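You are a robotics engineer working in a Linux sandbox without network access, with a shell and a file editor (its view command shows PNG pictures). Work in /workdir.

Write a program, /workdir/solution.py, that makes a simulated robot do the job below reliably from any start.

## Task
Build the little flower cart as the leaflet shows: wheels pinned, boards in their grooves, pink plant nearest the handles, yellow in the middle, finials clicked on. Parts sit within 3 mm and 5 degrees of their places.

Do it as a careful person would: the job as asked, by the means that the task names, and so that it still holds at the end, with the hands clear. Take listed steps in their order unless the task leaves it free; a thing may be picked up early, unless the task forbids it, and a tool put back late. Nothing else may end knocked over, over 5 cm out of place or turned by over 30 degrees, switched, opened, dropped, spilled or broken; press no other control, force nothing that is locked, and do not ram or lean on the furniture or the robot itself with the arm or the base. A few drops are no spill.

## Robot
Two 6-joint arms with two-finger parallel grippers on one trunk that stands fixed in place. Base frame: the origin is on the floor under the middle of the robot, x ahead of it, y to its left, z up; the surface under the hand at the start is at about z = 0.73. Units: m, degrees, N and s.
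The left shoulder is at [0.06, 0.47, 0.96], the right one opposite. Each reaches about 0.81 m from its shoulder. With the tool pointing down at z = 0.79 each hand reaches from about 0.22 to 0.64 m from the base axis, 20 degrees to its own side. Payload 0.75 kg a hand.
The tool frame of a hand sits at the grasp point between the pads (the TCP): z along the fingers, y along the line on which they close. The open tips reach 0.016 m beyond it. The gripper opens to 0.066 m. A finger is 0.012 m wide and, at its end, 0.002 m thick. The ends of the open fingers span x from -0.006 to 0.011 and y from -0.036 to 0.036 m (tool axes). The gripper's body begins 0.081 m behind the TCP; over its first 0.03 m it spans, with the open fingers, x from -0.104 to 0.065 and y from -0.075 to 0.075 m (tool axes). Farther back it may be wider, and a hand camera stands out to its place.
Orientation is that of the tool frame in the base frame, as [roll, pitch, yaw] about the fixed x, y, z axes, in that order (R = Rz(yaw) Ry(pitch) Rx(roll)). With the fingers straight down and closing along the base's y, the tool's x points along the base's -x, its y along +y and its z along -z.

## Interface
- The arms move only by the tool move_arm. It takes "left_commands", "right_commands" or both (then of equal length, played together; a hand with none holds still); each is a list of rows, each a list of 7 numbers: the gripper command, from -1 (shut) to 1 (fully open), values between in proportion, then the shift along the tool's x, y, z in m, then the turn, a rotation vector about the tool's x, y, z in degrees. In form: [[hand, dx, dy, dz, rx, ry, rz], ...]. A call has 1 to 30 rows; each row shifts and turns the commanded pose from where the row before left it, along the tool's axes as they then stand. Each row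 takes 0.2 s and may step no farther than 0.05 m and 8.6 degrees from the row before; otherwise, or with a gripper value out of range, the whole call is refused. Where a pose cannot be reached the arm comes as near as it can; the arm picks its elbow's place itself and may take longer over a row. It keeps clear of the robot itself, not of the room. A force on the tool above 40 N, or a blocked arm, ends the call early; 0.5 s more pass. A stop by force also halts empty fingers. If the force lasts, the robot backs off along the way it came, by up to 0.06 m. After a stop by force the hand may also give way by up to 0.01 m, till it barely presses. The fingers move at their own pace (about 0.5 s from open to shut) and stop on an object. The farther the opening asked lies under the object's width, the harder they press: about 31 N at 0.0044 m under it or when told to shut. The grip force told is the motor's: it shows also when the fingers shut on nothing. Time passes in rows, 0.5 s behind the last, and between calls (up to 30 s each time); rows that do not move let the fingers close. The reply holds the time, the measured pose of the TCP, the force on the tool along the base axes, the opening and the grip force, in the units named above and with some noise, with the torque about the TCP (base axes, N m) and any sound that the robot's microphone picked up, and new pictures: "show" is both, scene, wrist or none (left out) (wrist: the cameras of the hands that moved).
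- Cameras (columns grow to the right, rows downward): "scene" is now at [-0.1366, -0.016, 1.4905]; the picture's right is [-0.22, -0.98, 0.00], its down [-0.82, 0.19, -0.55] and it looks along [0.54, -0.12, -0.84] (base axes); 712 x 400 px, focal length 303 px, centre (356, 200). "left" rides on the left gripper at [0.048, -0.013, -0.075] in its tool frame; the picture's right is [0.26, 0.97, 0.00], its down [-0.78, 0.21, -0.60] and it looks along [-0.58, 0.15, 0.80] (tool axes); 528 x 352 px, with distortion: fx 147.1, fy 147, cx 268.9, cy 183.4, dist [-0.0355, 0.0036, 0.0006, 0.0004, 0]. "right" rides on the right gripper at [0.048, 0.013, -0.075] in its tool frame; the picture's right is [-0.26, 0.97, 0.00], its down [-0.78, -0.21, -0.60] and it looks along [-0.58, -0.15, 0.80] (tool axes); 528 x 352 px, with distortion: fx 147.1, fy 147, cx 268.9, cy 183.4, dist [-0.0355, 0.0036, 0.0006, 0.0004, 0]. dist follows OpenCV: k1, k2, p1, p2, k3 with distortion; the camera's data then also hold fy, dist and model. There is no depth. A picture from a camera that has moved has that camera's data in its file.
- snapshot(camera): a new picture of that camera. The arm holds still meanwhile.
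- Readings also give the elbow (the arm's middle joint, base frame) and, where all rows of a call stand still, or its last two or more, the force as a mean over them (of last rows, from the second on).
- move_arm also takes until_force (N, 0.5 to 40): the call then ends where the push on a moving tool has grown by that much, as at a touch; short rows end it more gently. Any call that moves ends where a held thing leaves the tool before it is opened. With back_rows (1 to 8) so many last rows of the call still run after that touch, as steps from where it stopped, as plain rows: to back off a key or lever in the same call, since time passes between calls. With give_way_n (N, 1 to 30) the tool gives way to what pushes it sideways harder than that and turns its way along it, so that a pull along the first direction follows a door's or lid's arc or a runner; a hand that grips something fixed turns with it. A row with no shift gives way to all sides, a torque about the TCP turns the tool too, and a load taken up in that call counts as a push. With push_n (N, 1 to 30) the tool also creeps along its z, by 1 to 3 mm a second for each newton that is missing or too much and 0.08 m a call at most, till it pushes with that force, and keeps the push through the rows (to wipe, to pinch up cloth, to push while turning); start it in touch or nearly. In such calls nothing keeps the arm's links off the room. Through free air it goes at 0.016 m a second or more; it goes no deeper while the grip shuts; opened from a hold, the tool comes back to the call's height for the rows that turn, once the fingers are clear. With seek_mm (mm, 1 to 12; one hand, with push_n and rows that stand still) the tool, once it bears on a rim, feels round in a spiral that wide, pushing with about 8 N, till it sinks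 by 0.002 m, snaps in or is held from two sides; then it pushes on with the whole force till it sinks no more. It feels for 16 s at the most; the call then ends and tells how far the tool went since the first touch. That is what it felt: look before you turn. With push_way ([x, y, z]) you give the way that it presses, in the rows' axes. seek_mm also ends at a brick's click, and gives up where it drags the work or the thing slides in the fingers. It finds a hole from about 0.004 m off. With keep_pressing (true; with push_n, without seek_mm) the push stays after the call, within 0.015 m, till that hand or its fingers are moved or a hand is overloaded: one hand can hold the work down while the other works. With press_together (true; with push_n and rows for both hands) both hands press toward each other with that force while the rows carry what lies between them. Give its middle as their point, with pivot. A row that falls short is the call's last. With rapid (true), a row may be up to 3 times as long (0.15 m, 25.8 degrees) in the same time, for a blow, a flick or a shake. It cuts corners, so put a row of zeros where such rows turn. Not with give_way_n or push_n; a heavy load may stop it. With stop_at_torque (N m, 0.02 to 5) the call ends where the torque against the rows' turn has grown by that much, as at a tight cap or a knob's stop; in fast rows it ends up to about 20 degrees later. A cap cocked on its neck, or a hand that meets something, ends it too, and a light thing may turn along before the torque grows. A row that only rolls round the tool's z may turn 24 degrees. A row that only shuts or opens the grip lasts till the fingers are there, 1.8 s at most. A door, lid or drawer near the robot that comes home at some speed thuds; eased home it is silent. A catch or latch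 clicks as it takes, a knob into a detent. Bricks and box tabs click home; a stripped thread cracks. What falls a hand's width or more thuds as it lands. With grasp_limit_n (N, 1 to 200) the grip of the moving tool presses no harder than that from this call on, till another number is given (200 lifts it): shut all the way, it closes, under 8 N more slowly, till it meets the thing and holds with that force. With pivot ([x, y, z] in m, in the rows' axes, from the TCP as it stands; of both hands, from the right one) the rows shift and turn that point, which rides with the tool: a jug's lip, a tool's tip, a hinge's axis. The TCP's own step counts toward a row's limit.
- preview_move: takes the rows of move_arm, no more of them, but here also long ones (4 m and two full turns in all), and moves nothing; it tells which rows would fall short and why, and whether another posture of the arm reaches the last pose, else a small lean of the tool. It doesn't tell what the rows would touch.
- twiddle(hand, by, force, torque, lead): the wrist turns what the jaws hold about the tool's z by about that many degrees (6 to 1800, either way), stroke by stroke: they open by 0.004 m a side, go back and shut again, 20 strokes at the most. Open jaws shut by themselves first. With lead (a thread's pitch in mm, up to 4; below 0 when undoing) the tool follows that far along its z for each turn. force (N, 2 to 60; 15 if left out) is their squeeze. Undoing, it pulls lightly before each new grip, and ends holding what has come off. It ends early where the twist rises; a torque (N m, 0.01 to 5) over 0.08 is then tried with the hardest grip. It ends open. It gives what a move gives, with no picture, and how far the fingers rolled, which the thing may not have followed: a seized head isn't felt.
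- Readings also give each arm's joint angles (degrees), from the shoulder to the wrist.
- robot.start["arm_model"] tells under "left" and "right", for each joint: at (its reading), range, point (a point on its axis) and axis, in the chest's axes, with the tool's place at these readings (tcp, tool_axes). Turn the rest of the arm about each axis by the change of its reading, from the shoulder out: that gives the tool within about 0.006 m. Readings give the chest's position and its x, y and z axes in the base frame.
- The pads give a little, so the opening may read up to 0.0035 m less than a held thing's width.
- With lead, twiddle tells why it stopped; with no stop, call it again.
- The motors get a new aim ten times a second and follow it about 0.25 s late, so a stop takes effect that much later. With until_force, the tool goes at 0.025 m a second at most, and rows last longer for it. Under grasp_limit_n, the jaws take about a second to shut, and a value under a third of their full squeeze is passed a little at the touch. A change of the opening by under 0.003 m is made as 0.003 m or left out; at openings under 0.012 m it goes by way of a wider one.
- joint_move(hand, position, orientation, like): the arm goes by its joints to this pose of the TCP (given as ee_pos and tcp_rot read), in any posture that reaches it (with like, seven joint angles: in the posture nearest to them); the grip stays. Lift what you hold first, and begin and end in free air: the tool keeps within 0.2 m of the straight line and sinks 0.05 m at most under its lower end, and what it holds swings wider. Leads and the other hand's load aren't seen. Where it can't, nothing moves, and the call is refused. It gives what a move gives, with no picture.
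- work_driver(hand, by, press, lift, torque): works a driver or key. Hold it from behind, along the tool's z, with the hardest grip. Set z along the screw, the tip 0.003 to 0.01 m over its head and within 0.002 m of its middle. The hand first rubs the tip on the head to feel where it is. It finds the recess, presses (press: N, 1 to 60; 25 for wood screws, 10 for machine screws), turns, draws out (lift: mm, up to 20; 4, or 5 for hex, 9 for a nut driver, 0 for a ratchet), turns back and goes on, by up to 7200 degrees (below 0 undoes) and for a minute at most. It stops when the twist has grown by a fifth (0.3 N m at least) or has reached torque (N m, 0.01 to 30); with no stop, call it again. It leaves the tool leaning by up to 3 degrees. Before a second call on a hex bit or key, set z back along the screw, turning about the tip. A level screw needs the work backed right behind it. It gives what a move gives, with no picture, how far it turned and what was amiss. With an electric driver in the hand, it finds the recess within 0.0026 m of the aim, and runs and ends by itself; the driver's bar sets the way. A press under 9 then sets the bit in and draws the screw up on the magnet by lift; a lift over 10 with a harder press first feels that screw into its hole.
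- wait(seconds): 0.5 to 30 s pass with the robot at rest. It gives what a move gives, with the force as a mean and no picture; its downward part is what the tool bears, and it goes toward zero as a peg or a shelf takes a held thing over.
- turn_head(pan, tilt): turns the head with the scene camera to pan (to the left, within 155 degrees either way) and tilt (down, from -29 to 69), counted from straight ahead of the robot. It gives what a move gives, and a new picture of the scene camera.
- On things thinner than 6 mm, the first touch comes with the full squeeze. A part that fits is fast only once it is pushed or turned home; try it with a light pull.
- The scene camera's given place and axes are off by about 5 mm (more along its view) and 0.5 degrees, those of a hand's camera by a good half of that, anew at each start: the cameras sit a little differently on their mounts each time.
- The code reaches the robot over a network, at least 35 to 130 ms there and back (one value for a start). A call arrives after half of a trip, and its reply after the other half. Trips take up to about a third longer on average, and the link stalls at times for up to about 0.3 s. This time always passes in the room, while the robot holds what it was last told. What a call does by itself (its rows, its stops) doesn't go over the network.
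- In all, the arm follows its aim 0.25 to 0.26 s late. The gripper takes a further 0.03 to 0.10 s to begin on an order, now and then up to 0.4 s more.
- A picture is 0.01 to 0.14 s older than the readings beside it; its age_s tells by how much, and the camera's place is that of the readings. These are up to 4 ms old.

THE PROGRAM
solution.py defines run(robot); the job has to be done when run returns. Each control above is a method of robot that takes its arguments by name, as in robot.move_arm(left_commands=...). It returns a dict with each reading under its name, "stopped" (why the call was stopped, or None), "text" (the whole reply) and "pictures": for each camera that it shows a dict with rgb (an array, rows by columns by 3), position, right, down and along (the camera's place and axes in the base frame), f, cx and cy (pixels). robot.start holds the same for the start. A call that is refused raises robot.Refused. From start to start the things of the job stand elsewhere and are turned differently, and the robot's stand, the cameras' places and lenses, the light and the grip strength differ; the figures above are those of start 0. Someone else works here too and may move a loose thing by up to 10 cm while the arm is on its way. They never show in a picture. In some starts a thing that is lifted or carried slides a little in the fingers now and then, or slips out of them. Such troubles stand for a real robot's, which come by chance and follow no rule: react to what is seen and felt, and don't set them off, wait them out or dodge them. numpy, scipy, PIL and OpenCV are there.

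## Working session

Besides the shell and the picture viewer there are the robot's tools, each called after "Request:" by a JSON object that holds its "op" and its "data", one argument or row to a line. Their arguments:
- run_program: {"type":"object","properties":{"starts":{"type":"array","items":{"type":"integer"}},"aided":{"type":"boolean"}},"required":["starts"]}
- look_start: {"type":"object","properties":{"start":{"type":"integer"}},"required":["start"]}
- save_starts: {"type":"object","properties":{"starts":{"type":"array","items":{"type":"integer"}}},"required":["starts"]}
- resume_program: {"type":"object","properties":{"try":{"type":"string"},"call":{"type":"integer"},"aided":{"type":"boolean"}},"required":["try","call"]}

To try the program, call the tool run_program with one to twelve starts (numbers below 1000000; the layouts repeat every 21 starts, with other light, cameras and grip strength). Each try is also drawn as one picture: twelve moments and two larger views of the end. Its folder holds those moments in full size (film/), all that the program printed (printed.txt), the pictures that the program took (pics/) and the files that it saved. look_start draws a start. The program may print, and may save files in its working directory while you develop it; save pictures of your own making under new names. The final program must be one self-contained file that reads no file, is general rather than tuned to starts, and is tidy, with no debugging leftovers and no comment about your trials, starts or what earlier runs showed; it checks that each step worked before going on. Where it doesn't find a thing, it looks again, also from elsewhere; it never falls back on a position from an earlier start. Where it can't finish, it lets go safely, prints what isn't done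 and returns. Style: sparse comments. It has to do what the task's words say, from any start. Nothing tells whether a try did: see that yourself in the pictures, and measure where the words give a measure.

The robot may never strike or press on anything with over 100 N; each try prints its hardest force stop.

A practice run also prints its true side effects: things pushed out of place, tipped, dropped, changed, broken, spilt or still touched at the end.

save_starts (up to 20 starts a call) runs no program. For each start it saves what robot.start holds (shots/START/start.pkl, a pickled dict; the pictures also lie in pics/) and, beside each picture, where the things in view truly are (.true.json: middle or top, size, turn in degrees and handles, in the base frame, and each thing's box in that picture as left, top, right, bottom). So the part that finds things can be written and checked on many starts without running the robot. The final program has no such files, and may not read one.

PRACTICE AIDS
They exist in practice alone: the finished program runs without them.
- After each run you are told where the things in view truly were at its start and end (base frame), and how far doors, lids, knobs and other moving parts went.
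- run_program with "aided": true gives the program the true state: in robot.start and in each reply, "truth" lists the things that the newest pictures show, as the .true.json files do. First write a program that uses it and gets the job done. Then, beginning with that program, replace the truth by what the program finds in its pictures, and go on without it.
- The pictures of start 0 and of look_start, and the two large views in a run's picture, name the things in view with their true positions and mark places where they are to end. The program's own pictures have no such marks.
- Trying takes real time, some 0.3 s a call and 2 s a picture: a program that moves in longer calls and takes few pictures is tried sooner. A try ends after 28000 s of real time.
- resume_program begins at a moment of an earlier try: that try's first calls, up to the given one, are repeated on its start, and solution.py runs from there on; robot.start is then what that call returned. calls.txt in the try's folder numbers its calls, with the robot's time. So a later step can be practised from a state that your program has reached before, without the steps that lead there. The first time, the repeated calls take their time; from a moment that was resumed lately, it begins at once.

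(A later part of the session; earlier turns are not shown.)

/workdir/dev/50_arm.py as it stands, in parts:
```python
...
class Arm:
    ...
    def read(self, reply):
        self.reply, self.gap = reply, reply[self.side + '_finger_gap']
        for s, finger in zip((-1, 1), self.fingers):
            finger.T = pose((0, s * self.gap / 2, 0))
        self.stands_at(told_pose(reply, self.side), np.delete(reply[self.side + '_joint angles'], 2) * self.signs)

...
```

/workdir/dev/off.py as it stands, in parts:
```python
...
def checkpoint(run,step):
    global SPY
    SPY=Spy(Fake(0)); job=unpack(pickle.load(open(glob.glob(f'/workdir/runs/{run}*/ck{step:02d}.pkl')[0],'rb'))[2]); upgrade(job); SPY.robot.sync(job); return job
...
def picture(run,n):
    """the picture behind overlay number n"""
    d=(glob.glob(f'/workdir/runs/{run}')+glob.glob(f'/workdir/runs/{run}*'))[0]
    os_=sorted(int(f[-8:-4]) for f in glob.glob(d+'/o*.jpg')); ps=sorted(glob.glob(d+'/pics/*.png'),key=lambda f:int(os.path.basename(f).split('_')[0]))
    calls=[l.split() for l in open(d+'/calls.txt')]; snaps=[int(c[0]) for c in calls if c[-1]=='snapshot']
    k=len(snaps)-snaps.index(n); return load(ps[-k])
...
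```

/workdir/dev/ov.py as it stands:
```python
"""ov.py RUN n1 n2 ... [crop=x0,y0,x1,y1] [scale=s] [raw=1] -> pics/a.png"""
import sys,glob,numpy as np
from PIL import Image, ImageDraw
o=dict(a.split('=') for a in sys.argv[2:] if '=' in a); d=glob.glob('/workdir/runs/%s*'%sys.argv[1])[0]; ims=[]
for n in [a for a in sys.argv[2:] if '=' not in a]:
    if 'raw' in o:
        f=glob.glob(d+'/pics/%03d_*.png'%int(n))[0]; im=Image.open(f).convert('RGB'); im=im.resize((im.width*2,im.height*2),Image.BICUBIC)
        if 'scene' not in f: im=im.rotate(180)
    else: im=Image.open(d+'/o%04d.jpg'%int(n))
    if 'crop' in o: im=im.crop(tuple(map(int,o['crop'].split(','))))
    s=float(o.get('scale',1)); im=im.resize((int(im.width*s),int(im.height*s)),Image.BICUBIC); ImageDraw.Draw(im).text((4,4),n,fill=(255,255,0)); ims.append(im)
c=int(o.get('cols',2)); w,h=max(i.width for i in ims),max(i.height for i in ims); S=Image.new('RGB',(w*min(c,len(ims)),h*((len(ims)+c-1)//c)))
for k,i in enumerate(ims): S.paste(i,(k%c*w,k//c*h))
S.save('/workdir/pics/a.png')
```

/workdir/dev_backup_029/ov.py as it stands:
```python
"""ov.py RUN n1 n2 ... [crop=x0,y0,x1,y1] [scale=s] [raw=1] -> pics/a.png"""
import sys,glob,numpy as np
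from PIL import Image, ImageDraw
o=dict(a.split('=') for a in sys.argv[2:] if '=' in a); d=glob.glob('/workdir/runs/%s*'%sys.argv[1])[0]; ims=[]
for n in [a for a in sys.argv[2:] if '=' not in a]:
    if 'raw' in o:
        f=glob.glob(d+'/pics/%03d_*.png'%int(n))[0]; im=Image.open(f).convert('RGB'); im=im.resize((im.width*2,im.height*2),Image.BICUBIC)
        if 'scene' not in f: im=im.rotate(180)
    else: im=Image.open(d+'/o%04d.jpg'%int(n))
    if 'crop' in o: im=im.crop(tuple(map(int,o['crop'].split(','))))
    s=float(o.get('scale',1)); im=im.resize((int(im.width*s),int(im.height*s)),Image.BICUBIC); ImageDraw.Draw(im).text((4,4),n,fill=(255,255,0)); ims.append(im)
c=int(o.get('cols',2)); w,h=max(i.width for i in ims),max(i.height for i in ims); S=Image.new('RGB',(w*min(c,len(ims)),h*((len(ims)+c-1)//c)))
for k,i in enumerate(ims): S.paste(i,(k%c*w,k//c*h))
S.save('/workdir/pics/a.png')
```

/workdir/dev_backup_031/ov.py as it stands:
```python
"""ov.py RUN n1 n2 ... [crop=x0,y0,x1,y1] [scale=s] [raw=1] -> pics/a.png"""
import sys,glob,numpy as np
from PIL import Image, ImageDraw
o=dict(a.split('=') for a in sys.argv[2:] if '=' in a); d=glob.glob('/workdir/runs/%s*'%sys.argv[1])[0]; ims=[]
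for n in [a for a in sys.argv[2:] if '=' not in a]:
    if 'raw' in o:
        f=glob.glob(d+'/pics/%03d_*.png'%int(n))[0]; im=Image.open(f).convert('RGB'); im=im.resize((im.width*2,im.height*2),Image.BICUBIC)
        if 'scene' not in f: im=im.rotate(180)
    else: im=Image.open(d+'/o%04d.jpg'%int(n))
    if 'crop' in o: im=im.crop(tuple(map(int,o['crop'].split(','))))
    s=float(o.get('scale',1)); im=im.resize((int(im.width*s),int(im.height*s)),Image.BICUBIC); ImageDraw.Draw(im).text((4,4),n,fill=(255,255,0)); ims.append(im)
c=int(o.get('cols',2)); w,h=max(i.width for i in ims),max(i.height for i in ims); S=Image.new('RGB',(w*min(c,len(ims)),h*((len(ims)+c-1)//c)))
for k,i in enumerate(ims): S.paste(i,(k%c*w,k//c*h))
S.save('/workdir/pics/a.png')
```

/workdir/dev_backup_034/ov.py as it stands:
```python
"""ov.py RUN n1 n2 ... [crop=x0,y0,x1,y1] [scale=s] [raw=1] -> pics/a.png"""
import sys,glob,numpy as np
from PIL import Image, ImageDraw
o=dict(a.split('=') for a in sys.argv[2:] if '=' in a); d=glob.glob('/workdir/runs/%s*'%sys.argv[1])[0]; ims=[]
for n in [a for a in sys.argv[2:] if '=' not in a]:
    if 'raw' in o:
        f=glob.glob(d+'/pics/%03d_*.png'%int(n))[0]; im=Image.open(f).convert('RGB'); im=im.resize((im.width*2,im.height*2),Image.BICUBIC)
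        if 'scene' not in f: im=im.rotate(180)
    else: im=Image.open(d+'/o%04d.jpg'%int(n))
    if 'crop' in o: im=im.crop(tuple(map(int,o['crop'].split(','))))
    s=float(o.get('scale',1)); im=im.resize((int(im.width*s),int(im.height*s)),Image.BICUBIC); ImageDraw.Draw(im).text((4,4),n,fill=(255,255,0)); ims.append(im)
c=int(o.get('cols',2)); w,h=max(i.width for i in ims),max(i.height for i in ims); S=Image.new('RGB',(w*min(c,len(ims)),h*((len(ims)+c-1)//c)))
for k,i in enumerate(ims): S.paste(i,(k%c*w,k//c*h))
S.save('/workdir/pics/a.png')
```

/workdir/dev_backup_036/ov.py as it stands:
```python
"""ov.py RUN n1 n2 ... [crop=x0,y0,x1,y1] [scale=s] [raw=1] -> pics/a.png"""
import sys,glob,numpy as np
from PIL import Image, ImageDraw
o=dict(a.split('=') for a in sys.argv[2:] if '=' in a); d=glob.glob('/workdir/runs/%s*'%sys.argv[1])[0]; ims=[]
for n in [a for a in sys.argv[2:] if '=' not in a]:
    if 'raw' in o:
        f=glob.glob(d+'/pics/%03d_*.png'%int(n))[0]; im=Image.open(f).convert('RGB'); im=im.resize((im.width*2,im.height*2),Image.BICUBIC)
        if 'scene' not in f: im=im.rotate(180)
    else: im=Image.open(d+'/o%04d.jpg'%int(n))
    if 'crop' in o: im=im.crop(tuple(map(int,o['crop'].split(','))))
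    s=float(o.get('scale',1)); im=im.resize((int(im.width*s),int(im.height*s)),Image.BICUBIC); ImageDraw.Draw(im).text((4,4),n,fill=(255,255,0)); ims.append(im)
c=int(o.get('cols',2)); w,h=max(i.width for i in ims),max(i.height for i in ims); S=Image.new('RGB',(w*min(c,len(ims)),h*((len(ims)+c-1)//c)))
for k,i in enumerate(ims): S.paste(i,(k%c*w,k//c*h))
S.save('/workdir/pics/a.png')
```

```bash
cd /workdir && sed -n 489,520p runs/038_start7/log.txt | cut -c1-250; echo ...; sed -n 660,690p runs/038_start7/log.txt | cut -c1-250; echo ...; sed -n 824,840p runs/038_start7/log.txt | cut -c1-250; python dev/ov.py 038_start7 1637 1652 scale=1
```

```text
#1622 2267s find finial False
  @1622 left: f0.99 {no 0.64>0.64} wheelR 0.90/21~1.5 boardR 0.84/81~0.8 chassi 0.56/188~0.5 !pink 0.32/18~0.4 yellow 0.42/11~0.5 purple 0.90/12~1.2 !wheel 0.38/27~0.7 pole 0.79/31~0.2 !side 0.30/61~0.5 side 0.82/13~0.7 tail 0.77/35~0.2 ;
#1626 2274s find finial [508.7 150.1 742.0 | -0.0 -0.0 4.0]
  @1626 left: f0.83 {no 0.61>0.62} boardR 0.83/204~0.4 !chassi 0.40/108~0.3 !wheel 0.18/46~0.3 !side 0.40/57~0.3 tail 0.57/8~0.2 ; <finial [3.2, 3.5]> finial 0.87/16~0.5 ; (finial 0.56)
#1626 2274s TAKE finial left cost 0.0 g8 skew 0 [508.7 150.1 742.0 | -0.0 -0.0 4.0] tilt 0 0
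  @1631 left: f1.00 {no 0.44>0.50} chassi 0.89/34~0.4 !wheel 0.07/40~0.3 ; {no 0.62>0.71} finial 0.62/21~0.2 ; (finial 0.63)
#1642 2290s gap 13.7
  @1637 left: f1.00 {no 0.30>0.35} !chassi 0.98/10~0.1 !wheel 0.12/37~0.3 ; {no 0.42>0.71} finial 0.42/22~0.4 ; (finial 0.54)
#1656 2321s watch 2 145
  @1652 left: wheelR 0.94/36~0.6 boardR 0.86/114~0.5 canopy 0.94/222~1.4 chassi 0.68/65~1.1 ; finial 0.72/19~0.3 ;
  @1658 left: chassi 0.58/55~0.1 canopy 0.95/220~0.2 !pink 0.00/0~0.1 !yellow 0.00/0~0.1 !wheel 0.00/0~0.1 !pole 0.00/0~0.1 !wheel 0.76/3~0.1 !pole 0.37/0~0.1 !side 0.00/0~0.1 !side 0.00/0~0.1 !tail 0.00/0~0.1 ; {no 0.50>0.52} finial 0.50/20~0.1 ;
  @1660 right: chassi 0.50/47~1.0 canopy 0.95/222~1.6 !pink 0.00/0~1.0 !yellow 0.00/0~1.1 !wheel 0.00/0~1.1 !pole 0.00/0~1.2 !wheel 0.00/0~1.1 pole 0.90/13~1.0 !side 0.00/0~1.1 side 0.63/5~1.0 tail 0.59/7~1.0 ; {no 0.19>0.40} !finial 0.19/16~0.3 ;
#1660 2324s measure [[0.6,-1.7,13.7]] doubt 1.04
  @1663 left: chassi 0.76/56~0.3 canopy 0.93/218~0.5 !pink 0.00/0~0.3 !yellow 0.00/0~0.3 !wheel 0.00/0~0.3 !pole 0.00/0~0.3 !wheel 0.09/1~0.3 !pole 0.00/0~0.3 !side 0.00/0~0.3 !side 0.00/0~0.3 !tail 0.00/0~0.3 ; {no 0.57>0.59} finial 0.57/20~0.1 ;
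  @1665 right: chassi 0.50/47~0.1 canopy 0.95/222~0.2 !pink 0.00/0~0.1 !yellow 0.00/0~0.1 !wheel 0.00/0~0.2 !pole 0.00/0~0.2 !wheel 0.00/0~0.2 pole 0.98/7~0.1 !side 0.00/0~0.1 side 0.78/6~0.2 tail 0.57/7~0.0 ; {no 0.12>0.30} !finial 0.12/14~0.1 ;
#1665 2328s measure [[-0.4,-0.3,4.3]] doubt 0.97
  @1683 left: chassi 0.75/56~0.8 canopy 0.93/232~1.5 !pink 0.00/0~0.8 !yellow 0.00/0~0.8 !wheel 0.00/0~1.3 !pole 0.00/0~1.3 !wheel 0.73/2~0.7 !pole 0.00/0~1.0 !side 0.00/0~1.1 !side 0.00/0~0.7 !tail 0.00/0~1.0 ; {no 0.29>0.55} !finial 0.29/19~0.1 ;
  @1685 right: chassi 0.59/46~0.3 canopy 0.94/221~0.3 !pink 0.00/0~0.3 !yellow 0.00/0~0.3 !wheel 0.00/0~0.5 !pole 0.00/0~0.5 !wheel 0.00/0~0.2 pole 0.97/4~0.3 !side 0.00/0~0.4 side 0.65/4~0.2 tail 0.59/7~0.3 ; {no 0.40>0.41} finial 0.40/14~0.2 ;
#1685 2345s touch [[1.3,0.6,2.1]] 
  @1689 left: chassi 0.66/56~1.0 canopy 0.94/225~1.2 !pink 0.00/0~1.0 !yellow 0.00/0~1.0 !wheel 0.00/0~1.0 !pole 0.00/0~1.0 !wheel 0.08/1~1.0 !pole 0.00/0~1.0 !side 0.00/0~1.0 !side 0.00/0~1.0 !tail 0.00/0~1.0 ; {no 0.48>0.61} finial 0.48/21~0.2 ;
  @1691 right: chassi 0.58/47~0.2 canopy 0.93/224~0.2 !pink 0.00/0~0.1 !yellow 0.00/0~0.2 !wheel 0.00/0~0.3 !pole 0.00/0~0.4 !wheel 0.00/0~0.3 pole 0.98/6~0.1 !side 0.00/0~0.2 side 0.58/7~0.2 tail 0.75/7~0.1 ; {no 0.37>0.37} !finial 0.37/14~0.2 ;
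#1691 2350s measure [[0.7,0.4,3.1]] doubt 0.94
  @1699 left: chassi 0.65/59~1.2 canopy 0.91/225~2.2 !pink 0.00/0~1.3 !yellow 0.00/0~1.2 !wheel 0.00/0~1.6 !pole 0.00/0~1.3 wheel 0.90/4~1.3 !pole 0.00/1~1.3 !side 0.00/0~1.5 !side 0.00/0~1.4 !tail 0.00/0~1.4 ; {no 0.49>0.56} finial 0.49/21~0.1 ;
#1701 2358s tipped [351.6 3.4 730.0 | -0.8 0.3 -89.5]
  @1701 right: chassi 0.61/46~0.4 canopy 0.96/226~0.5 !pink 0.00/0~0.3 !yellow 0.00/0~0.3 !wheel 0.00/0~0.5 !pole 0.00/0~0.5 !wheel 0.00/0~0.3 pole 1.00/4~0.3 !side 0.00/0~0.4 side 0.65/4~0.3 tail 0.73/8~0.2 ; {no 0.33>0.28} !finial 0.33/15~0.3 ;
#1701 2358s touch [[-0.4,-0.5,2.6]] 
  @1705 left: chassi 0.65/59~0.7 canopy 0.93/217~0.6 !pink 0.00/0~0.6 !yellow 0.00/0~0.7 !wheel 0.00/0~0.7 !pole 0.00/0~0.8 !wheel 0.78/2~0.7 !pole 0.08/1~0.5 !side 0.00/0~0.6 !side 0.00/0~0.7 !tail 0.00/0~0.6 ; {no 0.62>0.65} finial 0.62/23~0.1 ;
  @1707 right: chassi 0.51/48~0.7 canopy 0.96/226~1.1 !pink 0.00/0~0.7 !yellow 0.00/0~0.8 !wheel 0.00/0~0.9 !pole 0.00/0~0.9 !wheel 0.00/0~0.8 pole 1.00/5~0.6 !side 0.00/0~0.8 side 0.76/7~0.7 tail 0.75/7~0.6 ; {no 0.21>0.35} !finial 0.21/15~0.1 ;
#1707 2363s measure [[-0.6,-1.9,3.4]] doubt 0.91
  @1714 left: chassi 0.60/59~0.9 canopy 0.93/223~2.6 !pink 0.00/0~1.0 !yellow 0.00/0~0.9 !wheel 0.00/0~1.6 !pole 0.00/0~1.0 wheel 1.00/9~1.0 !pole 0.31/4~1.3 !side 0.00/0~1.4 !side 0.00/0~1.3 !tail 0.00/0~1.4 ; {no 0.46>0.51} finial 0.46/22~0.1 ;
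#1716 2370s tipped [351.6 2.4 730.1 | -1.0 0.3 -89.6]
  @1716 right: chassi 0.50/48~0.8 canopy 0.95/229~0.8 !pink 0.00/0~0.7 !yellow 0.00/0~0.7 !wheel 0.00/0~0.8 !pole 0.00/0~0.8 !wheel 0.00/0~0.7 !pole 0.33/4~0.7 !side 0.00/0~0.7 !side 0.30/5~0.6 !tail 0.03/8~0.6 ; {no 0.26>0.26} !finial 0.26/14~0.2 ;
...
  @2330 right: chassi 0.65/47~1.2 canopy 0.90/222~0.8 !pink 0.00/0~1.0 !yellow 0.00/0~1.0 !wheel 0.00/0~1.0 !pole 0.00/0~1.2 !wheel 0.00/0~1.2 !pole 0.00/0~1.0 !side 0.00/0~0.9 side 0.44/4~1.0 tail 0.75/9~1.0 ; {no 0.31>0.35} !finial 0.31/13~0.4 ;
#2330 2896s touch [[5.2,-9.6,-4.6]] 
#2337 2903s RECOVER the finial does not go in
  @2347 left: boardR 0.74/325~2.0 chassi 0.62/41~2.3 wheel 0.80/39~2.4 side 0.91/26~2.0 ; {no 0.65>0.62} finial 0.65/22~0.1 ;
  @2367 left: f0.99 boardR 0.76/365~0.4 chassi 0.85/17~0.3 ; {no 0.43>0.56} !finial 0.43/23~0.9 ;
#2373 2960s find finial [322.9 239.4 742.0 | 0.0 -0.0 -12.0]
  @2373 scene: (wheel 0.72) (board 0.72) (chassi 0.41) (purple 0.59) (finial 0.44) (linch 0.26) finial 1.00/17~1.4 ; (finial 0.42)
  @2374 scene: (wheel 0.72) (board 0.72) (chassi 0.41) (purple 0.59) (finial 0.44) (finial 0.41) (linch 0.26)
#2380 2973s find finial [321.9 239.5 742.0 | -0.0 -0.0 8.0]
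  @2380 left: f0.93 wheelR 1.00/8~1.6 boardR 0.85/246~1.1 !chassi 0.41/41~0.9 ; <finial [3.4, 4.1, 1.2, 1.0]> finial 0.95/20~0.5 ; (finial 0.58)
#2380 2973s TAKE finial left cost 0.0 g8 skew 0 [321.9 239.5 742.0 | -0.0 -0.0 8.0] tilt 0 0
  @2385 left: f0.99 boardR 0.78/361~0.5 chassi 0.67/17~0.8 ; {no 0.56>0.63} finial 0.56/21~0.1 ; (finial 0.43)
#2394 2987s gap 16.5
  @2390 left: f0.98 boardR 0.76/302~0.4 chassi 0.65/18~0.7 ; {no 0.47>0.69} finial 0.47/23~0.0 ; (finial 0.37)
#2407 3017s watch 2 161
  @2403 left: wheelR 0.98/41~1.5 boardR 0.86/111~1.4 canopy 0.89/200~3.2 chassi 0.78/65~3.0 ; {no 0.34>0.54} !finial 0.34/26~1.0 ;
  @2409 left: chassi 0.74/65~0.3 canopy 0.91/192~0.3 !pink 0.00/0~0.3 !yellow 0.00/0~0.3 !wheel 0.00/0~0.3 !pole 0.00/0~0.3 wheel 0.70/6~0.4 !pole 0.96/3~0.3 !side 0.00/0~0.2 !side 0.00/0~0.3 !tail 0.00/0~0.2 ; {no 0.36>0.49} !finial 0.36/26~1.1 ;
  @2411 right: chassi 0.76/21~1.7 canopy 0.97/384~1.9 !pink 0.00/0~1.6 !yellow 0.00/0~1.6 !wheel 0.00/0~1.8 !pole 0.00/0~1.7 !wheel 0.00/0~1.6 pole 0.99/9~1.6 !side 0.00/0~1.7 !side 0.00/0~1.6 !tail 1.00/0~1.6 ; {no 0.41>0.44} finial 0.41/13~0.8 ;
#2411 3020s measure [[2.6,-1.3,11.2]] doubt 1.17
  @2415 left: chassi 0.81/65~0.3 canopy 0.89/201~0.2 !pink 0.00/0~0.2 !yellow 0.00/0~0.2 !wheel 0.00/0~0.3 !pole 0.00/0~0.4 wheel 1.00/4~0.3 !pole 0.00/0~0.2 !side 0.00/0~0.3 !side 0.00/0~0.2 !tail 0.00/0~0.2 ; {no 0.37>0.49} !finial 0.37/26~0.4 ;
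  @2417 right: chassi 0.70/21~0.2 canopy 0.97/385~0.3 !pink 0.00/0~0.2 !yellow 0.00/0~0.2 !wheel 0.00/0~0.1 !pole 0.00/0~0.1 !wheel 0.00/0~0.2 pole 0.99/9~0.3 !side 0.00/0~0.2 !side 0.00/0~0.2 !tail 1.00/0~0.3 ; finial 0.56/8~0.3 ;
#2417 3025s measure [[-1.1,0.5,4.3]] doubt 1.03
  @2431 left: chassi 0.70/65~1.1 canopy 0.84/197~1.0 !pink 0.00/0~0.4 !yellow 0.00/0~0.5 !wheel 0.00/0~1.2 !pole 0.00/0~0.9 wheel 0.95/5~0.8 !pole 0.00/0~0.4 !side 0.00/0~0.8 !side 0.00/0~0.5 !tail 0.00/0~0.4 ; {no 0.24>0.39} !finial 0.24/25~0.1 ;
  @2433 right: chassi 0.69/21~0.3 canopy 0.96/383~0.4 !pink 0.00/0~0.3 !yellow 0.00/0~0.3 !wheel 0.00/0~0.3 !pole 0.00/0~0.4 !wheel 0.00/0~0.3 !pole 1.00/2~0.2 !side 0.00/0~0.3 !side 0.00/0~0.3 !tail 1.00/0~0.2 ; !finial 0.39/8~0.2 ;
#2433 3038s touch [[1.2,-0.2,0.6]] 
  @2437 left: chassi 0.82/66~0.6 canopy 0.90/202~0.8 !pink 0.00/0~0.6 !yellow 0.00/0~0.6 !wheel 0.00/0~0.6 !pole 0.00/0~0.6 wheel 0.84/4~0.6 !pole 0.00/0~0.6 !side 0.00/0~0.7 !side 0.00/0~0.6 !tail 0.00/0~0.6 ; {no 0.32>0.42} !finial 0.32/27~0.2 ;
  @2439 right: chassi 0.67/21~0.1 canopy 0.96/385~0.3 !pink 0.00/0~0.1 !yellow 0.00/0~0.1 !wheel 0.00/0~0.2 !pole 0.00/0~0.2 !wheel 0.00/0~0.2 pole 0.56/7~0.2 !side 0.00/0~0.1 !side 0.00/0~0.1 !tail 0.00/0~0.2 ; finial 0.51/8~0.3 ;
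#2439 3044s measure [[0.3,0.8,3.7]] doubt 1.06
  @2447 left: chassi 0.73/69~0.7 canopy 0.86/198~1.7 !pink 0.00/0~1.0 !yellow 0.00/0~1.0 !wheel 0.00/0~1.1 !pole 0.00/0~1.1 wheel 1.00/5~1.0 !pole 0.00/0~1.1 !side 0.00/0~1.1 !side 0.00/0~1.1 !tail 0.00/0~1.1 ; {no 0.25>0.51} !finial 0.25/25~0.1 ;
  @2449 right: chassi 0.64/22~0.1 canopy 0.96/385~0.3 !pink 0.00/0~0.1 !yellow 0.00/0~0.1 !wheel 0.00/0~0.1 !pole 0.00/0~0.1 !wheel 0.00/0~0.1 pole 1.00/4~0.2 !side 0.00/0~0.1 !side 0.00/0~0.1 !tail 1.00/0~0.2 ; finial 0.43/8~0.3 ;
#2449 3052s touch [[0.1,1.,0.7]] 
...
  @2897 right: chassi 0.70/23~1.3 canopy 0.98/382~1.5 !pink 0.00/0~1.2 !yellow 0.00/0~1.2 !wheel 0.00/0~1.4 !pole 0.00/0~1.3 !wheel 0.00/0~1.1 pole 0.64/5~1.3 !side 0.00/0~1.3 !side 0.00/0~1.1 !tail 0.00/0~1.2 ; finial 0.44/10~0.1 ;
#2897 3435s touch [[-1.8,2.,1.5]] 
  @2901 left: chassi 0.60/111~1.1 canopy 0.91/196~1.4 !pink 0.00/0~1.2 !yellow 0.00/0~1.2 !wheel 0.00/0~1.2 !pole 0.00/0~1.2 wheel 0.71/33~1.2 !pole 0.31/15~1.2 !side 0.00/0~1.2 !side 0.00/0~1.2 !tail 0.30/12~1.2 ; {no 0.55>0.53} finial 0.55/26~0.0 ;
  @2903 right: chassi 0.70/23~0.6 canopy 0.98/387~0.8 !pink 0.00/0~0.6 !yellow 0.00/0~0.6 !wheel 0.00/0~0.6 !pole 0.00/0~0.6 !wheel 0.00/0~0.5 pole 0.97/5~0.6 !side 0.00/0~0.6 !side 0.43/1~0.5 !tail 0.52/0~0.6 ; {no 0.55>0.52} finial 0.55/11~0.1 ;
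#2903 3440s measure [[1.9,-3.5,4.6]] doubt 0.70
  @2932 left: chassi 0.61/109~0.2 canopy 0.83/203~0.7 !pink 0.00/0~0.4 !yellow 0.00/0~0.4 !wheel 0.00/0~0.4 !pole 0.00/0~0.6 wheel 0.79/33~0.4 !pole 0.22/16~0.5 !side 0.00/0~0.5 !side 0.00/0~0.4 !tail 0.31/13~0.5 ; {no 0.54>0.55} finial 0.54/26~0.0 ;
  @2934 right: chassi 0.74/23~0.5 canopy 0.97/380~1.7 !pink 0.00/0~0.7 !yellow 0.00/0~0.7 !wheel 0.00/0~0.8 !pole 0.00/0~0.7 !wheel 0.00/0~0.7 !pole 0.00/2~0.7 !side 0.00/0~0.9 !side 0.00/0~0.9 !tail 0.00/0~0.8 ; {no 0.39>0.43} finial 0.39/11~0.1 ;
#2934 3466s touch [[2.2,-2.,2.2]] 
#2937 3470s RECOVER the finial does not go in
  @2947 left: wheelR 0.71/21~3.3 boardR 0.71/173~2.5 chassi 0.71/41~2.5 ; {no 0.60>0.60} finial 0.60/28~0.0 ;
#2952 3501s RECOVER the left arm cannot reach so far
#2954 3504s RECOVER no free way for the left arm
#2956 3507s RECOVER no free way for the left arm
#2958 3511s SKIP 13 fitting a finial
#2961 3520s END 19 [('whee', '[0.,-0.4,-0.6]'), ('whee', '[-0.,1.2,-0.3]'), ('linc', '[0.2,-0.1,0.2]'), ('tail', '[-0.4,0.6,-0.2]'), ('side', '[0.4,0.7,-0.2]'), ('side', '[-0.4,-0.3,-0.]'), ('pink', '[-0.,0.1,0.6]'), ('yell', '[0.1,-0.3,0.5]'), ('pol
```

```bash
cd /workdir && python - <<'E'
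exec(open('/workdir/dev/off.py').read())
ims=[]
job=checkpoint('038_start7',15)
for n in (1637,1660,2390,2411):
    v=picture('038_start7',n); ims.append(v.rgb.clip(0,255).astype(np.uint8)[::-1,::-1])
W=np.vstack([np.hstack(ims[:2]),np.hstack(ims[2:])])
Image.fromarray(cv2.resize(W,None,fx=1.5,fy=1.5,interpolation=cv2.INTER_CUBIC)).save('pics/a.png')
E
```

```text
(no output)
```

View /workdir/pics/a.png

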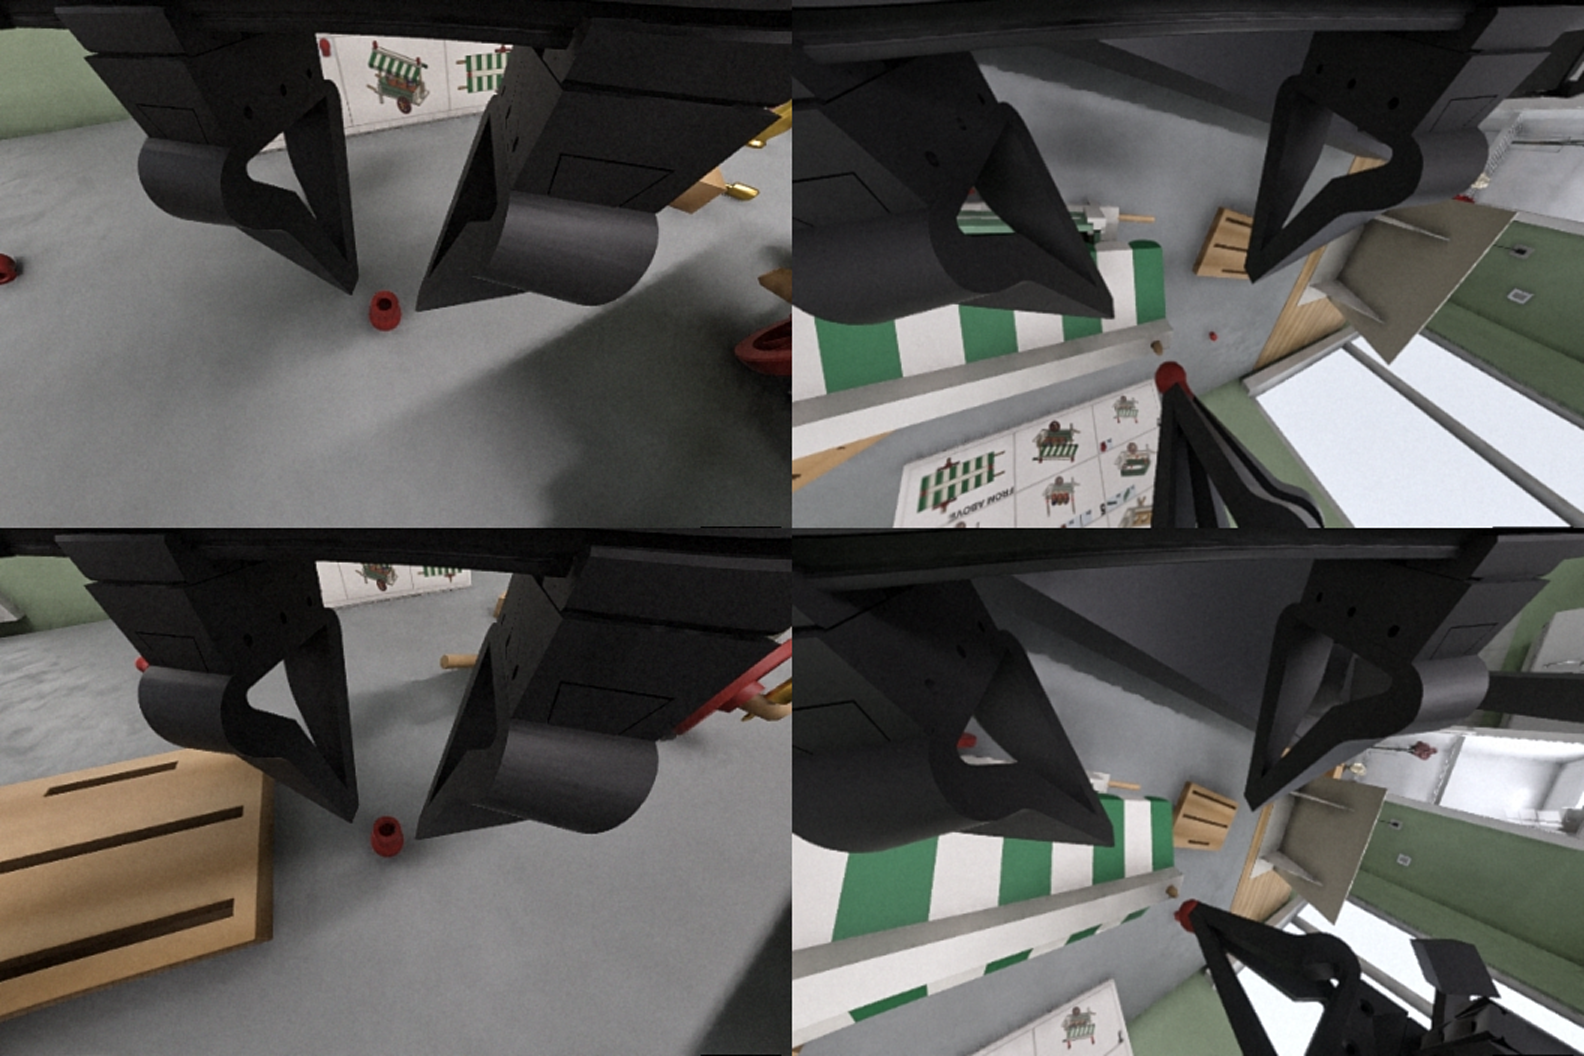

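```bash
cd /workdir && cat dev/45_search.py dev/small.py
```

```text
# ---------------------------------------------------------------- reading one picture

def unlike(seen, expected, shiny=False):
    """From 0 to 1, how little two log colours agree."""
    d = seen - expected
    light, tint = d.mean(-1), expected.std(-1) * 1.73
    return 1 - np.exp(-0.5 * (((d * d).sum(-1) - 3 * light ** 2) / (0.06 + (0.15 + 0.12 * shiny) * tint) ** 2 + (light / (0.3 + 0.4 * shiny)) ** 2))


def on_bench(points):
    return (abs(points[..., 0] - 0.54) < 0.34) & (abs(points[..., 1] - 0.07) < 0.58)


class Rest:
    """A way to lie on the table, the same again after `period` degrees, with the cost of putting a part down so."""

    def __init__(self, R, period, cost=0):
        self.R, self.period, self.cost = R, period, cost

    def poses(self, shape, step, level=0):
        height = TABLE + level - (shape.hull @ self.R.T)[:, 2].min()
        return [pose((0, 0, height), rz(yaw) @ self.R) for yaw in range(0, self.period, step)]


ROUND_ABOUT = np.array([rz(a)[:2, 0] for a in range(0, 360, 6)])


def lattice(xs, ys):
    return np.stack(np.meshgrid(xs, ys), -1).reshape(-1, 2)


class Sight:
    """A picture compared with the model of the world."""

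    def __init__(self, world, camera, view):
        self.world, self.camera, self.view, self.found, self.amiss = world, camera, view, [], []

    def log(self):
        pixels = lattice(*(np.arange(5, n, 10) for n in self.view.size))
        far, colour, _, _ = self.cast(pixels)
        bare = pixels[(colour == GREY) & on_bench(self.eye() + self.rays(pixels) * far[:, None])]
        return np.log(self.view.rgb * self.balance(bare) + 25).astype(np.float32)

    def balance(self, bare):
        """A smooth gain that turns the bare table grey."""
        def terms(pixels):
            u, v = ((pixels - bare.mean(0)) / self.view.size[0] * 4).T
            return np.c_[np.ones_like(u), np.tanh(u), np.tanh(v), np.tanh(u * u)]

        if len(bare) < 60:
            return self.camera.gain
        gains, A = np.log(COLOURS[GREY] / (self.view.sample(self.view.rgb, bare) + 1)), terms(bare)
        k = np.r_[[np.median(gains, 0)], np.zeros((3, 3))]
        self.camera.gain = np.exp(k[0])
        for _ in range(4):
            w = np.exp(-((gains - A @ k) ** 2).sum(1) / 0.06)
            k = np.linalg.solve((A.T * w) @ A + np.diag([1e-3, 1, 1, 1]) * (0.02 * w.sum() + 1), (A.T * w) @ gains)
        return np.exp(terms(lattice(*map(np.arange, self.view.size))) @ k).reshape(self.view.rgb.shape)

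    def eye(self):
        return self.camera.pose()[:3, 3]

    def rays(self, pixels):
        return self.view.rays(pixels) @ self.camera.pose()[:3, :3].T

    def cast(self, pixels, without=()):
        return cast(self.world.bodies(without), self.eye(), self.rays(pixels))

    def trace(self, *things):
        solids, camera = self.world.solids(), self.camera
        J = np.concatenate([node.jacobian() for node in (camera, *things)])
        rough = [sigmas(0.12, 0.06 + 0.003 / t.shape.radius) * (3 if isinstance(t.parent, Thing) else 1) for t in things]
        noise = np.diag(np.concatenate([sigmas(0.05, 0.04), *rough]) ** 2)
        riders = [i for i, t in enumerate(solids) if camera.parent and t.rides_on(camera.parent)]
        fit = Fit(self.view, camera.pose(), self.world.bodies(), list(map(solids.index, things)), J @ self.world.P @ J.T + noise, riders)
        fit.J, fit.noise = J, noise
        return fit

    def fit(self, *things, doubting=()):
        """Fits the things' edges, corrects the world by them and returns those that were found.

        After a poor match it tries again, less sure of those in `doubting`.
        """
        fit = self.trace(*things).run()
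        if doubting and fit.seen > 10 and fit.match < 0.66:
            kept = self.world.P.copy()
            for node in doubting:
                node.unsettle()
            bold = self.trace(*things).run()
            if bold.good.any() and bold.match > fit.match + 0.05 + 2 / fit.seen and bold.score > 1.15 * fit.score + 2:
                fit = bold
            else:
                self.world.P = kept
        if fit.good.any():
            self.world.correct(fit.J, fit.noise, fit.y, fit.after)
        found = list(itertools.compress(things, fit.good))
        self.found += found
        self.amiss += [t for t, seen, match in zip(things, fit.edges.seen, fit.matches)
                       if seen > (55 if t.shape.radius > 0.09 else 15) and match < 0.2]
        return found

    def assume(self, thing, trust=1.0):
        """Takes the picture to show a thing where it is expected."""
        fit = self.trace(thing)
        self.world.correct(fit.J, fit.noise, fit.y, fit.foreseen(trust))

    def presence(self, thing):
        """From -1 (its place looks empty) to 1 (it looks as it should); 0 also if that cannot be seen."""
        points = put(inv(self.camera.pose()) @ thing.pose(), thing.shape.hull)
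        if (points[:, 2] < 0.01).all():
            return 0.0
        uv = np.clip(self.view.project(points[points[:, 2] > 0.01]), 1, self.view.size - 2)
        pixels = lattice(*np.linspace(uv.min(0), uv.max(0), 30).T)
        _, colour, normal, which = self.cast(pixels)
        k = which == self.world.solids().index(thing)
        if not k.any():
            return 0.0
        behind = self.cast(pixels[k], [thing])[1:3]
        there, gone, seen = shade(colour[k], normal[k]), shade(*behind), self.view.sample(self.log, pixels[k])
        plain = (seen.mean(1) > np.log(60)) & (colour[k] != behind[0])
        room = (unlike(there, gone) * plain).sum() + 4 * 900 / (np.ptp(uv, axis=0).prod() + 1)
        return ((unlike(seen, gone) - unlike(seen, there, colour[k] == BRASS)) * plain).sum() / room

    def around(self, thing):
        """The shares of a ring round a small thing that are hidden, and that show more of its colour."""
        middle = put(inv(self.camera.pose()) @ thing.pose(), thing.shape.centre)
        ring = middle + ROUND_ABOUT @ frame(middle)[:, :2].T * (thing.shape.radius + 0.004)
        pixels = self.view.project(ring)
        _, colour, normal, _ = self.cast(pixels, [thing])
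        hidden, seen, own = (colour == BLACK) | ~self.view.shows(ring), self.view.sample(self.log, pixels), thing.shape.colour[0]
        alike = unlike(seen, shade(own, 0.6 * EZ), own == BRASS) < unlike(seen, shade(colour, normal)) - 0.2
        return hidden.mean(), (alike & ~hidden).mean()


class Search:
    """Looks in a picture for what the known bodies do not explain."""

    def __init__(self, sight):
        self.view, self.log, self.eye, self.rays = sight.view, sight.log, sight.eye(), sight.rays
        size = tuple(int(n) for n in self.view.size)
        pixels = lattice(*(np.arange(0.5, n, 2) for n in size))
        far, colour, normal, which = sight.cast(pixels)
        printed = np.isin(which, [i for i, thing in enumerate(sight.world.solids()) if thing.shape is LEAFLET])
        bench = on_bench(self.eye + self.rays(pixels) * far[:, None]) & (colour != BLACK) & ~printed
        maps = far, bench, colour == GREY, shade(colour, normal)
        self.far, self.bench, self.bare, expected = (
            cv2.resize(x.reshape(size[1] // 2, size[0] // 2, -1).astype(np.float32), size, interpolation=cv2.INTER_NEAREST)
            for x in maps)
        shadows = expected - 0.35, *(np.roll(expected, by, (0, 1)) for by in ((2, 0), (-2, 0), (0, 2), (0, -2)))
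        self.odd = np.min([unlike(self.log, x) for x in (expected, *shadows)], 0)

    def at_height(self, pixel, z):
        ray = self.rays(pixel)
        return self.eye + ray * (z - self.eye[2]) / min(ray[2], -0.05)

    def strangers(self):
        """Boxes round whatever else stands on the table, each as tall as it could be."""
        odd = cv2.morphologyEx((self.odd * self.bench * self.bare > 0.5).astype(np.uint8), cv2.MORPH_OPEN, np.ones((4, 4)))
        count, labels = cv2.connectedComponents(odd)
        boxes = []
        for label in range(1, count):
            x, y, z = np.transpose([self.at_height(pixel, TABLE) for pixel in np.argwhere(labels == label)[::3, ::-1]]) / MM
            if min(np.ptp(x), np.ptp(y)) > 35:
                boxes.append(Shape([box(UNKNOWN, (x.min(), x.max()), (y.min(), y.max()), (z[0], z[0] + min(np.ptp(x), 120)))]))
        return boxes

    def seeds(self, colours, radius, count):
        """Pixels at the middle of unexplained patches of these colours and about this size."""
        self.hued = np.maximum(self.odd - np.min([unlike(self.log, shade(c, 0.6 * EZ), c == BRASS) for c in colours], 0), 0).astype(np.float32)
        reach = self.view.f[0] * radius / np.percentile(self.far[self.bench > 0], 30)
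        near, wide = (cv2.GaussianBlur(self.hued, (0, 0), max(1.0, reach / 3) * k) for k in (1, 2.5))
        blobs, seeds = (near - (1.5 if radius < 0.03 else 0.5) * wide) * self.bench, []
        while len(seeds) < count and blobs.max() > 0.01:
            v, u = np.unravel_index(blobs.argmax(), blobs.shape)
            seeds.append(np.array([u, v], float))
            cv2.circle(blobs, (int(u), int(v)), int(reach * 0.8) + 3, 0, -1)
        return seeds

    def rate(self, parts, T, pixel, span):
        """Slides a picture of the parts, turned and raised as by T, about a pixel. Returns the best (quality, pixel, pose)."""
        shape = parts[0][0]
        centre = put(T, shape.centre)
        middle = self.at_height(pixel, centre[2])
        size = min(self.view.f[0] * shape.radius / np.linalg.norm(middle - self.eye), 150)
        stride = max(size / 16, 0.7)
        grid = lattice(*[np.arange(-22, 23) * stride] * 2)
        placed = shifted(T, middle - centre)
        depth, colour, normal, which = cast([(s, placed @ U) for s, U in parts], self.eye, self.rays(pixel + grid))
        mask = (which >= 0).reshape(45, 45).astype(np.uint8)
        gap, band = (2 * int(px / stride + 0.7) + 1 for px in (0.8 + size / 30, 2.8 + size / 7))
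        ring = cv2.dilate(mask, np.ones((band, band))) > cv2.dilate(mask, np.ones((gap, gap)))
        inner, outer = (k[::len(k) // n + 1] for k, n in ((np.flatnonzero(mask), 250), (np.flatnonzero(ring), 100)))
        if not len(inner) or not len(outer):
            return -1.0, pixel, placed
        shifts = pixel + lattice(*[np.linspace(-1, 1, 11) * (span * size + 1)] * 2)
        at, sample = shifts[:, None] + grid[inner], self.view.sample
        shown = (sample(self.far, at) > depth[inner] - 0.01) & ((at > 0) & (at < self.view.size - 1)).all(-1)
        gain = sample(self.odd, at) - unlike(sample(self.log, at), shade(colour[inner], normal[inner]), colour[inner] == BRASS)
        quality = (gain * shown).sum(1) / np.maximum(shown.sum(1), 0.6 * len(inner))
        around = shifts[:, None] + grid[outer]
        quality -= (0.3 * sample(self.odd, around) + 0.4 * sample(self.hued, around)).mean(1) * ring.sum() / mask.sum()
        best = quality.argmax()
        return quality[best], shifts[best], shifted(T, self.at_height(shifts[best], centre[2]) - centre)

    def find(self, parts, rests, near=None, least=0, supports=()):
        """Likely poses of the parts, as (quality, pose, rest), the best first. The first part carries the others.

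        It lies on the table or on one of the supports (thing, height).
        """
        found, shape = [], parts[0][0]
        colours = {int(c) for part, _ in parts for c in part.colour} - {DARK, WHITE} or {WHITE}
        for seed in self.seeds(colours, shape.radius, 6 if shape.radius > 0.1 else 10):
            levels = [0] + [height for thing, height in supports
                            if thing.shape.distance(put(inv(thing.pose()), self.at_height(seed, TABLE + height)[None]))[0] < shape.radius / 2]
            for level, rest in itertools.product(levels, rests):
                if near is not None and np.linalg.norm(self.at_height(seed, TABLE + level)[:2] - near[:2]) > 0.05 + shape.radius:
                    continue
                quality, pixel, T = max((self.rate(parts, T, seed, 0.5) for T in rest.poses(shape, 15, level)), key=lambda r: r[0])
                for step in (8, 4) if quality > -0.1 else ():
                    quality, pixel, T = max((self.rate(parts, pose(R=rz(yaw)) @ T, pixel, step / 50)
                                             for yaw in (0, -step, step)), key=lambda r: r[0])
                if quality > least and on_bench(T[:3, 3]):
                    found.append((quality, T, rest))
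        return sorted(found, key=lambda r: -r[0])
exec(open('/workdir/dev/off.py').read()); import io
def cases(names=('finial','linch pin'),scene=False):
    out=[]
    for d in sorted(glob.glob('/workdir/runs/03[0-9]_start*')+glob.glob('/workdir/runs/029_start*')+glob.glob('/workdir/runs/04[0-9]_start*')):
        if '033' in d or not os.path.exists(d+'/truth.pkl') or not os.path.exists(d+'/ck00.pkl'): continue
        L=open(d+'/log.txt').read().split('\n'); TR=dict(pickle.load(open(d+'/truth.pkl','rb'))); step=0; last=None
        cam={int(m[1]):m[2] for l in L for m in [re.match(r'  @(\d+) (\w+):',l)] if m}
        for l in L:
            m=re.match(r'#(\d+) \S+ STEP (\d+)',l)
            if m: step=int(m[2])
            m=re.match(r'#(\d+) \S+ find (finial|linch pin) \[(\S+) (\S+) (\S+)',l)
            if m and m[2] in names and step>0 and (cam.get(int(m[1]))=='scene')==scene and int(m[1]) in cam:
                n=int(m[1]); p=np.array([float(m[3]),float(m[4])])/1000
                c=[t for k in sorted(TR) if k<=n for t in TR[k] if m[2] in t['name'] and np.linalg.norm(np.array(t['centre'][:2])-p)<0.02]
                if c and c[-1]['centre'][2]<0.75 and (last is None or np.linalg.norm(last-p)>0.002): out.append((os.path.basename(d),n,step,m[2],c[-1]['centre'],c[-1]['yaw']))
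                last=p
    return out
def setup(case):
    run,n,step,name,c,yaw=case
    global LOGF
    job=checkpoint(run,step); LOGF=io.StringIO()
    ps=[p for p in job.parts if p.name==name and not p.rides_on(job.cart) and not p.held()]
    part=min(ps,key=lambda p: np.linalg.norm(p.middle()-c) if p.found() else 0.05); part.lose()
    for a in job.arms:
        if a.load: a.load.lose(); a.load=None
        a.stands_at(pose(a.shoulder*(1,1.17,1)+(0.24,0,0.09),ry(180)))
    return job,part,look_at(job,run,n)
def judge(case,part):
    run,n,step,name,c,yaw=case
    if not part.found(): return 'none',99
    up=abs(part.T[2,2])>0.7; tup=c[2]>0.7405
    if up!=tup: return 'REST',90
    if up: return 'ok',0
    e=abs(wrap(heading(part.T[:3,2])-yaw-180)) if name=='finial' else abs(abs(wrap(heading(part.T[:3,2])-yaw))-90)
    return ('ok' if e<15 else 'YAW'),e
if __name__=='__main__':
    C=cases(); k=int(sys.argv[1]); res=[]
    for i,case in list(enumerate(C))[k::2]:
        job,part,s=setup(case); t=time.time(); s.lines=[]
        job.find(part,s,np.array(case[4])); r=judge(case,part); res.append(r)
        if r[0]!='ok' or r[1]>8: print(i,case[0],case[1],case[3],case[4],r[0],'%.0f'%r[1],part.inspected,' '.join(s.lines),'%.1fs'%(time.time()-t),flush=True)
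    print(len(res),collections.Counter(r[0] for r in res),'median',np.median([r[1] for r in res]))
```

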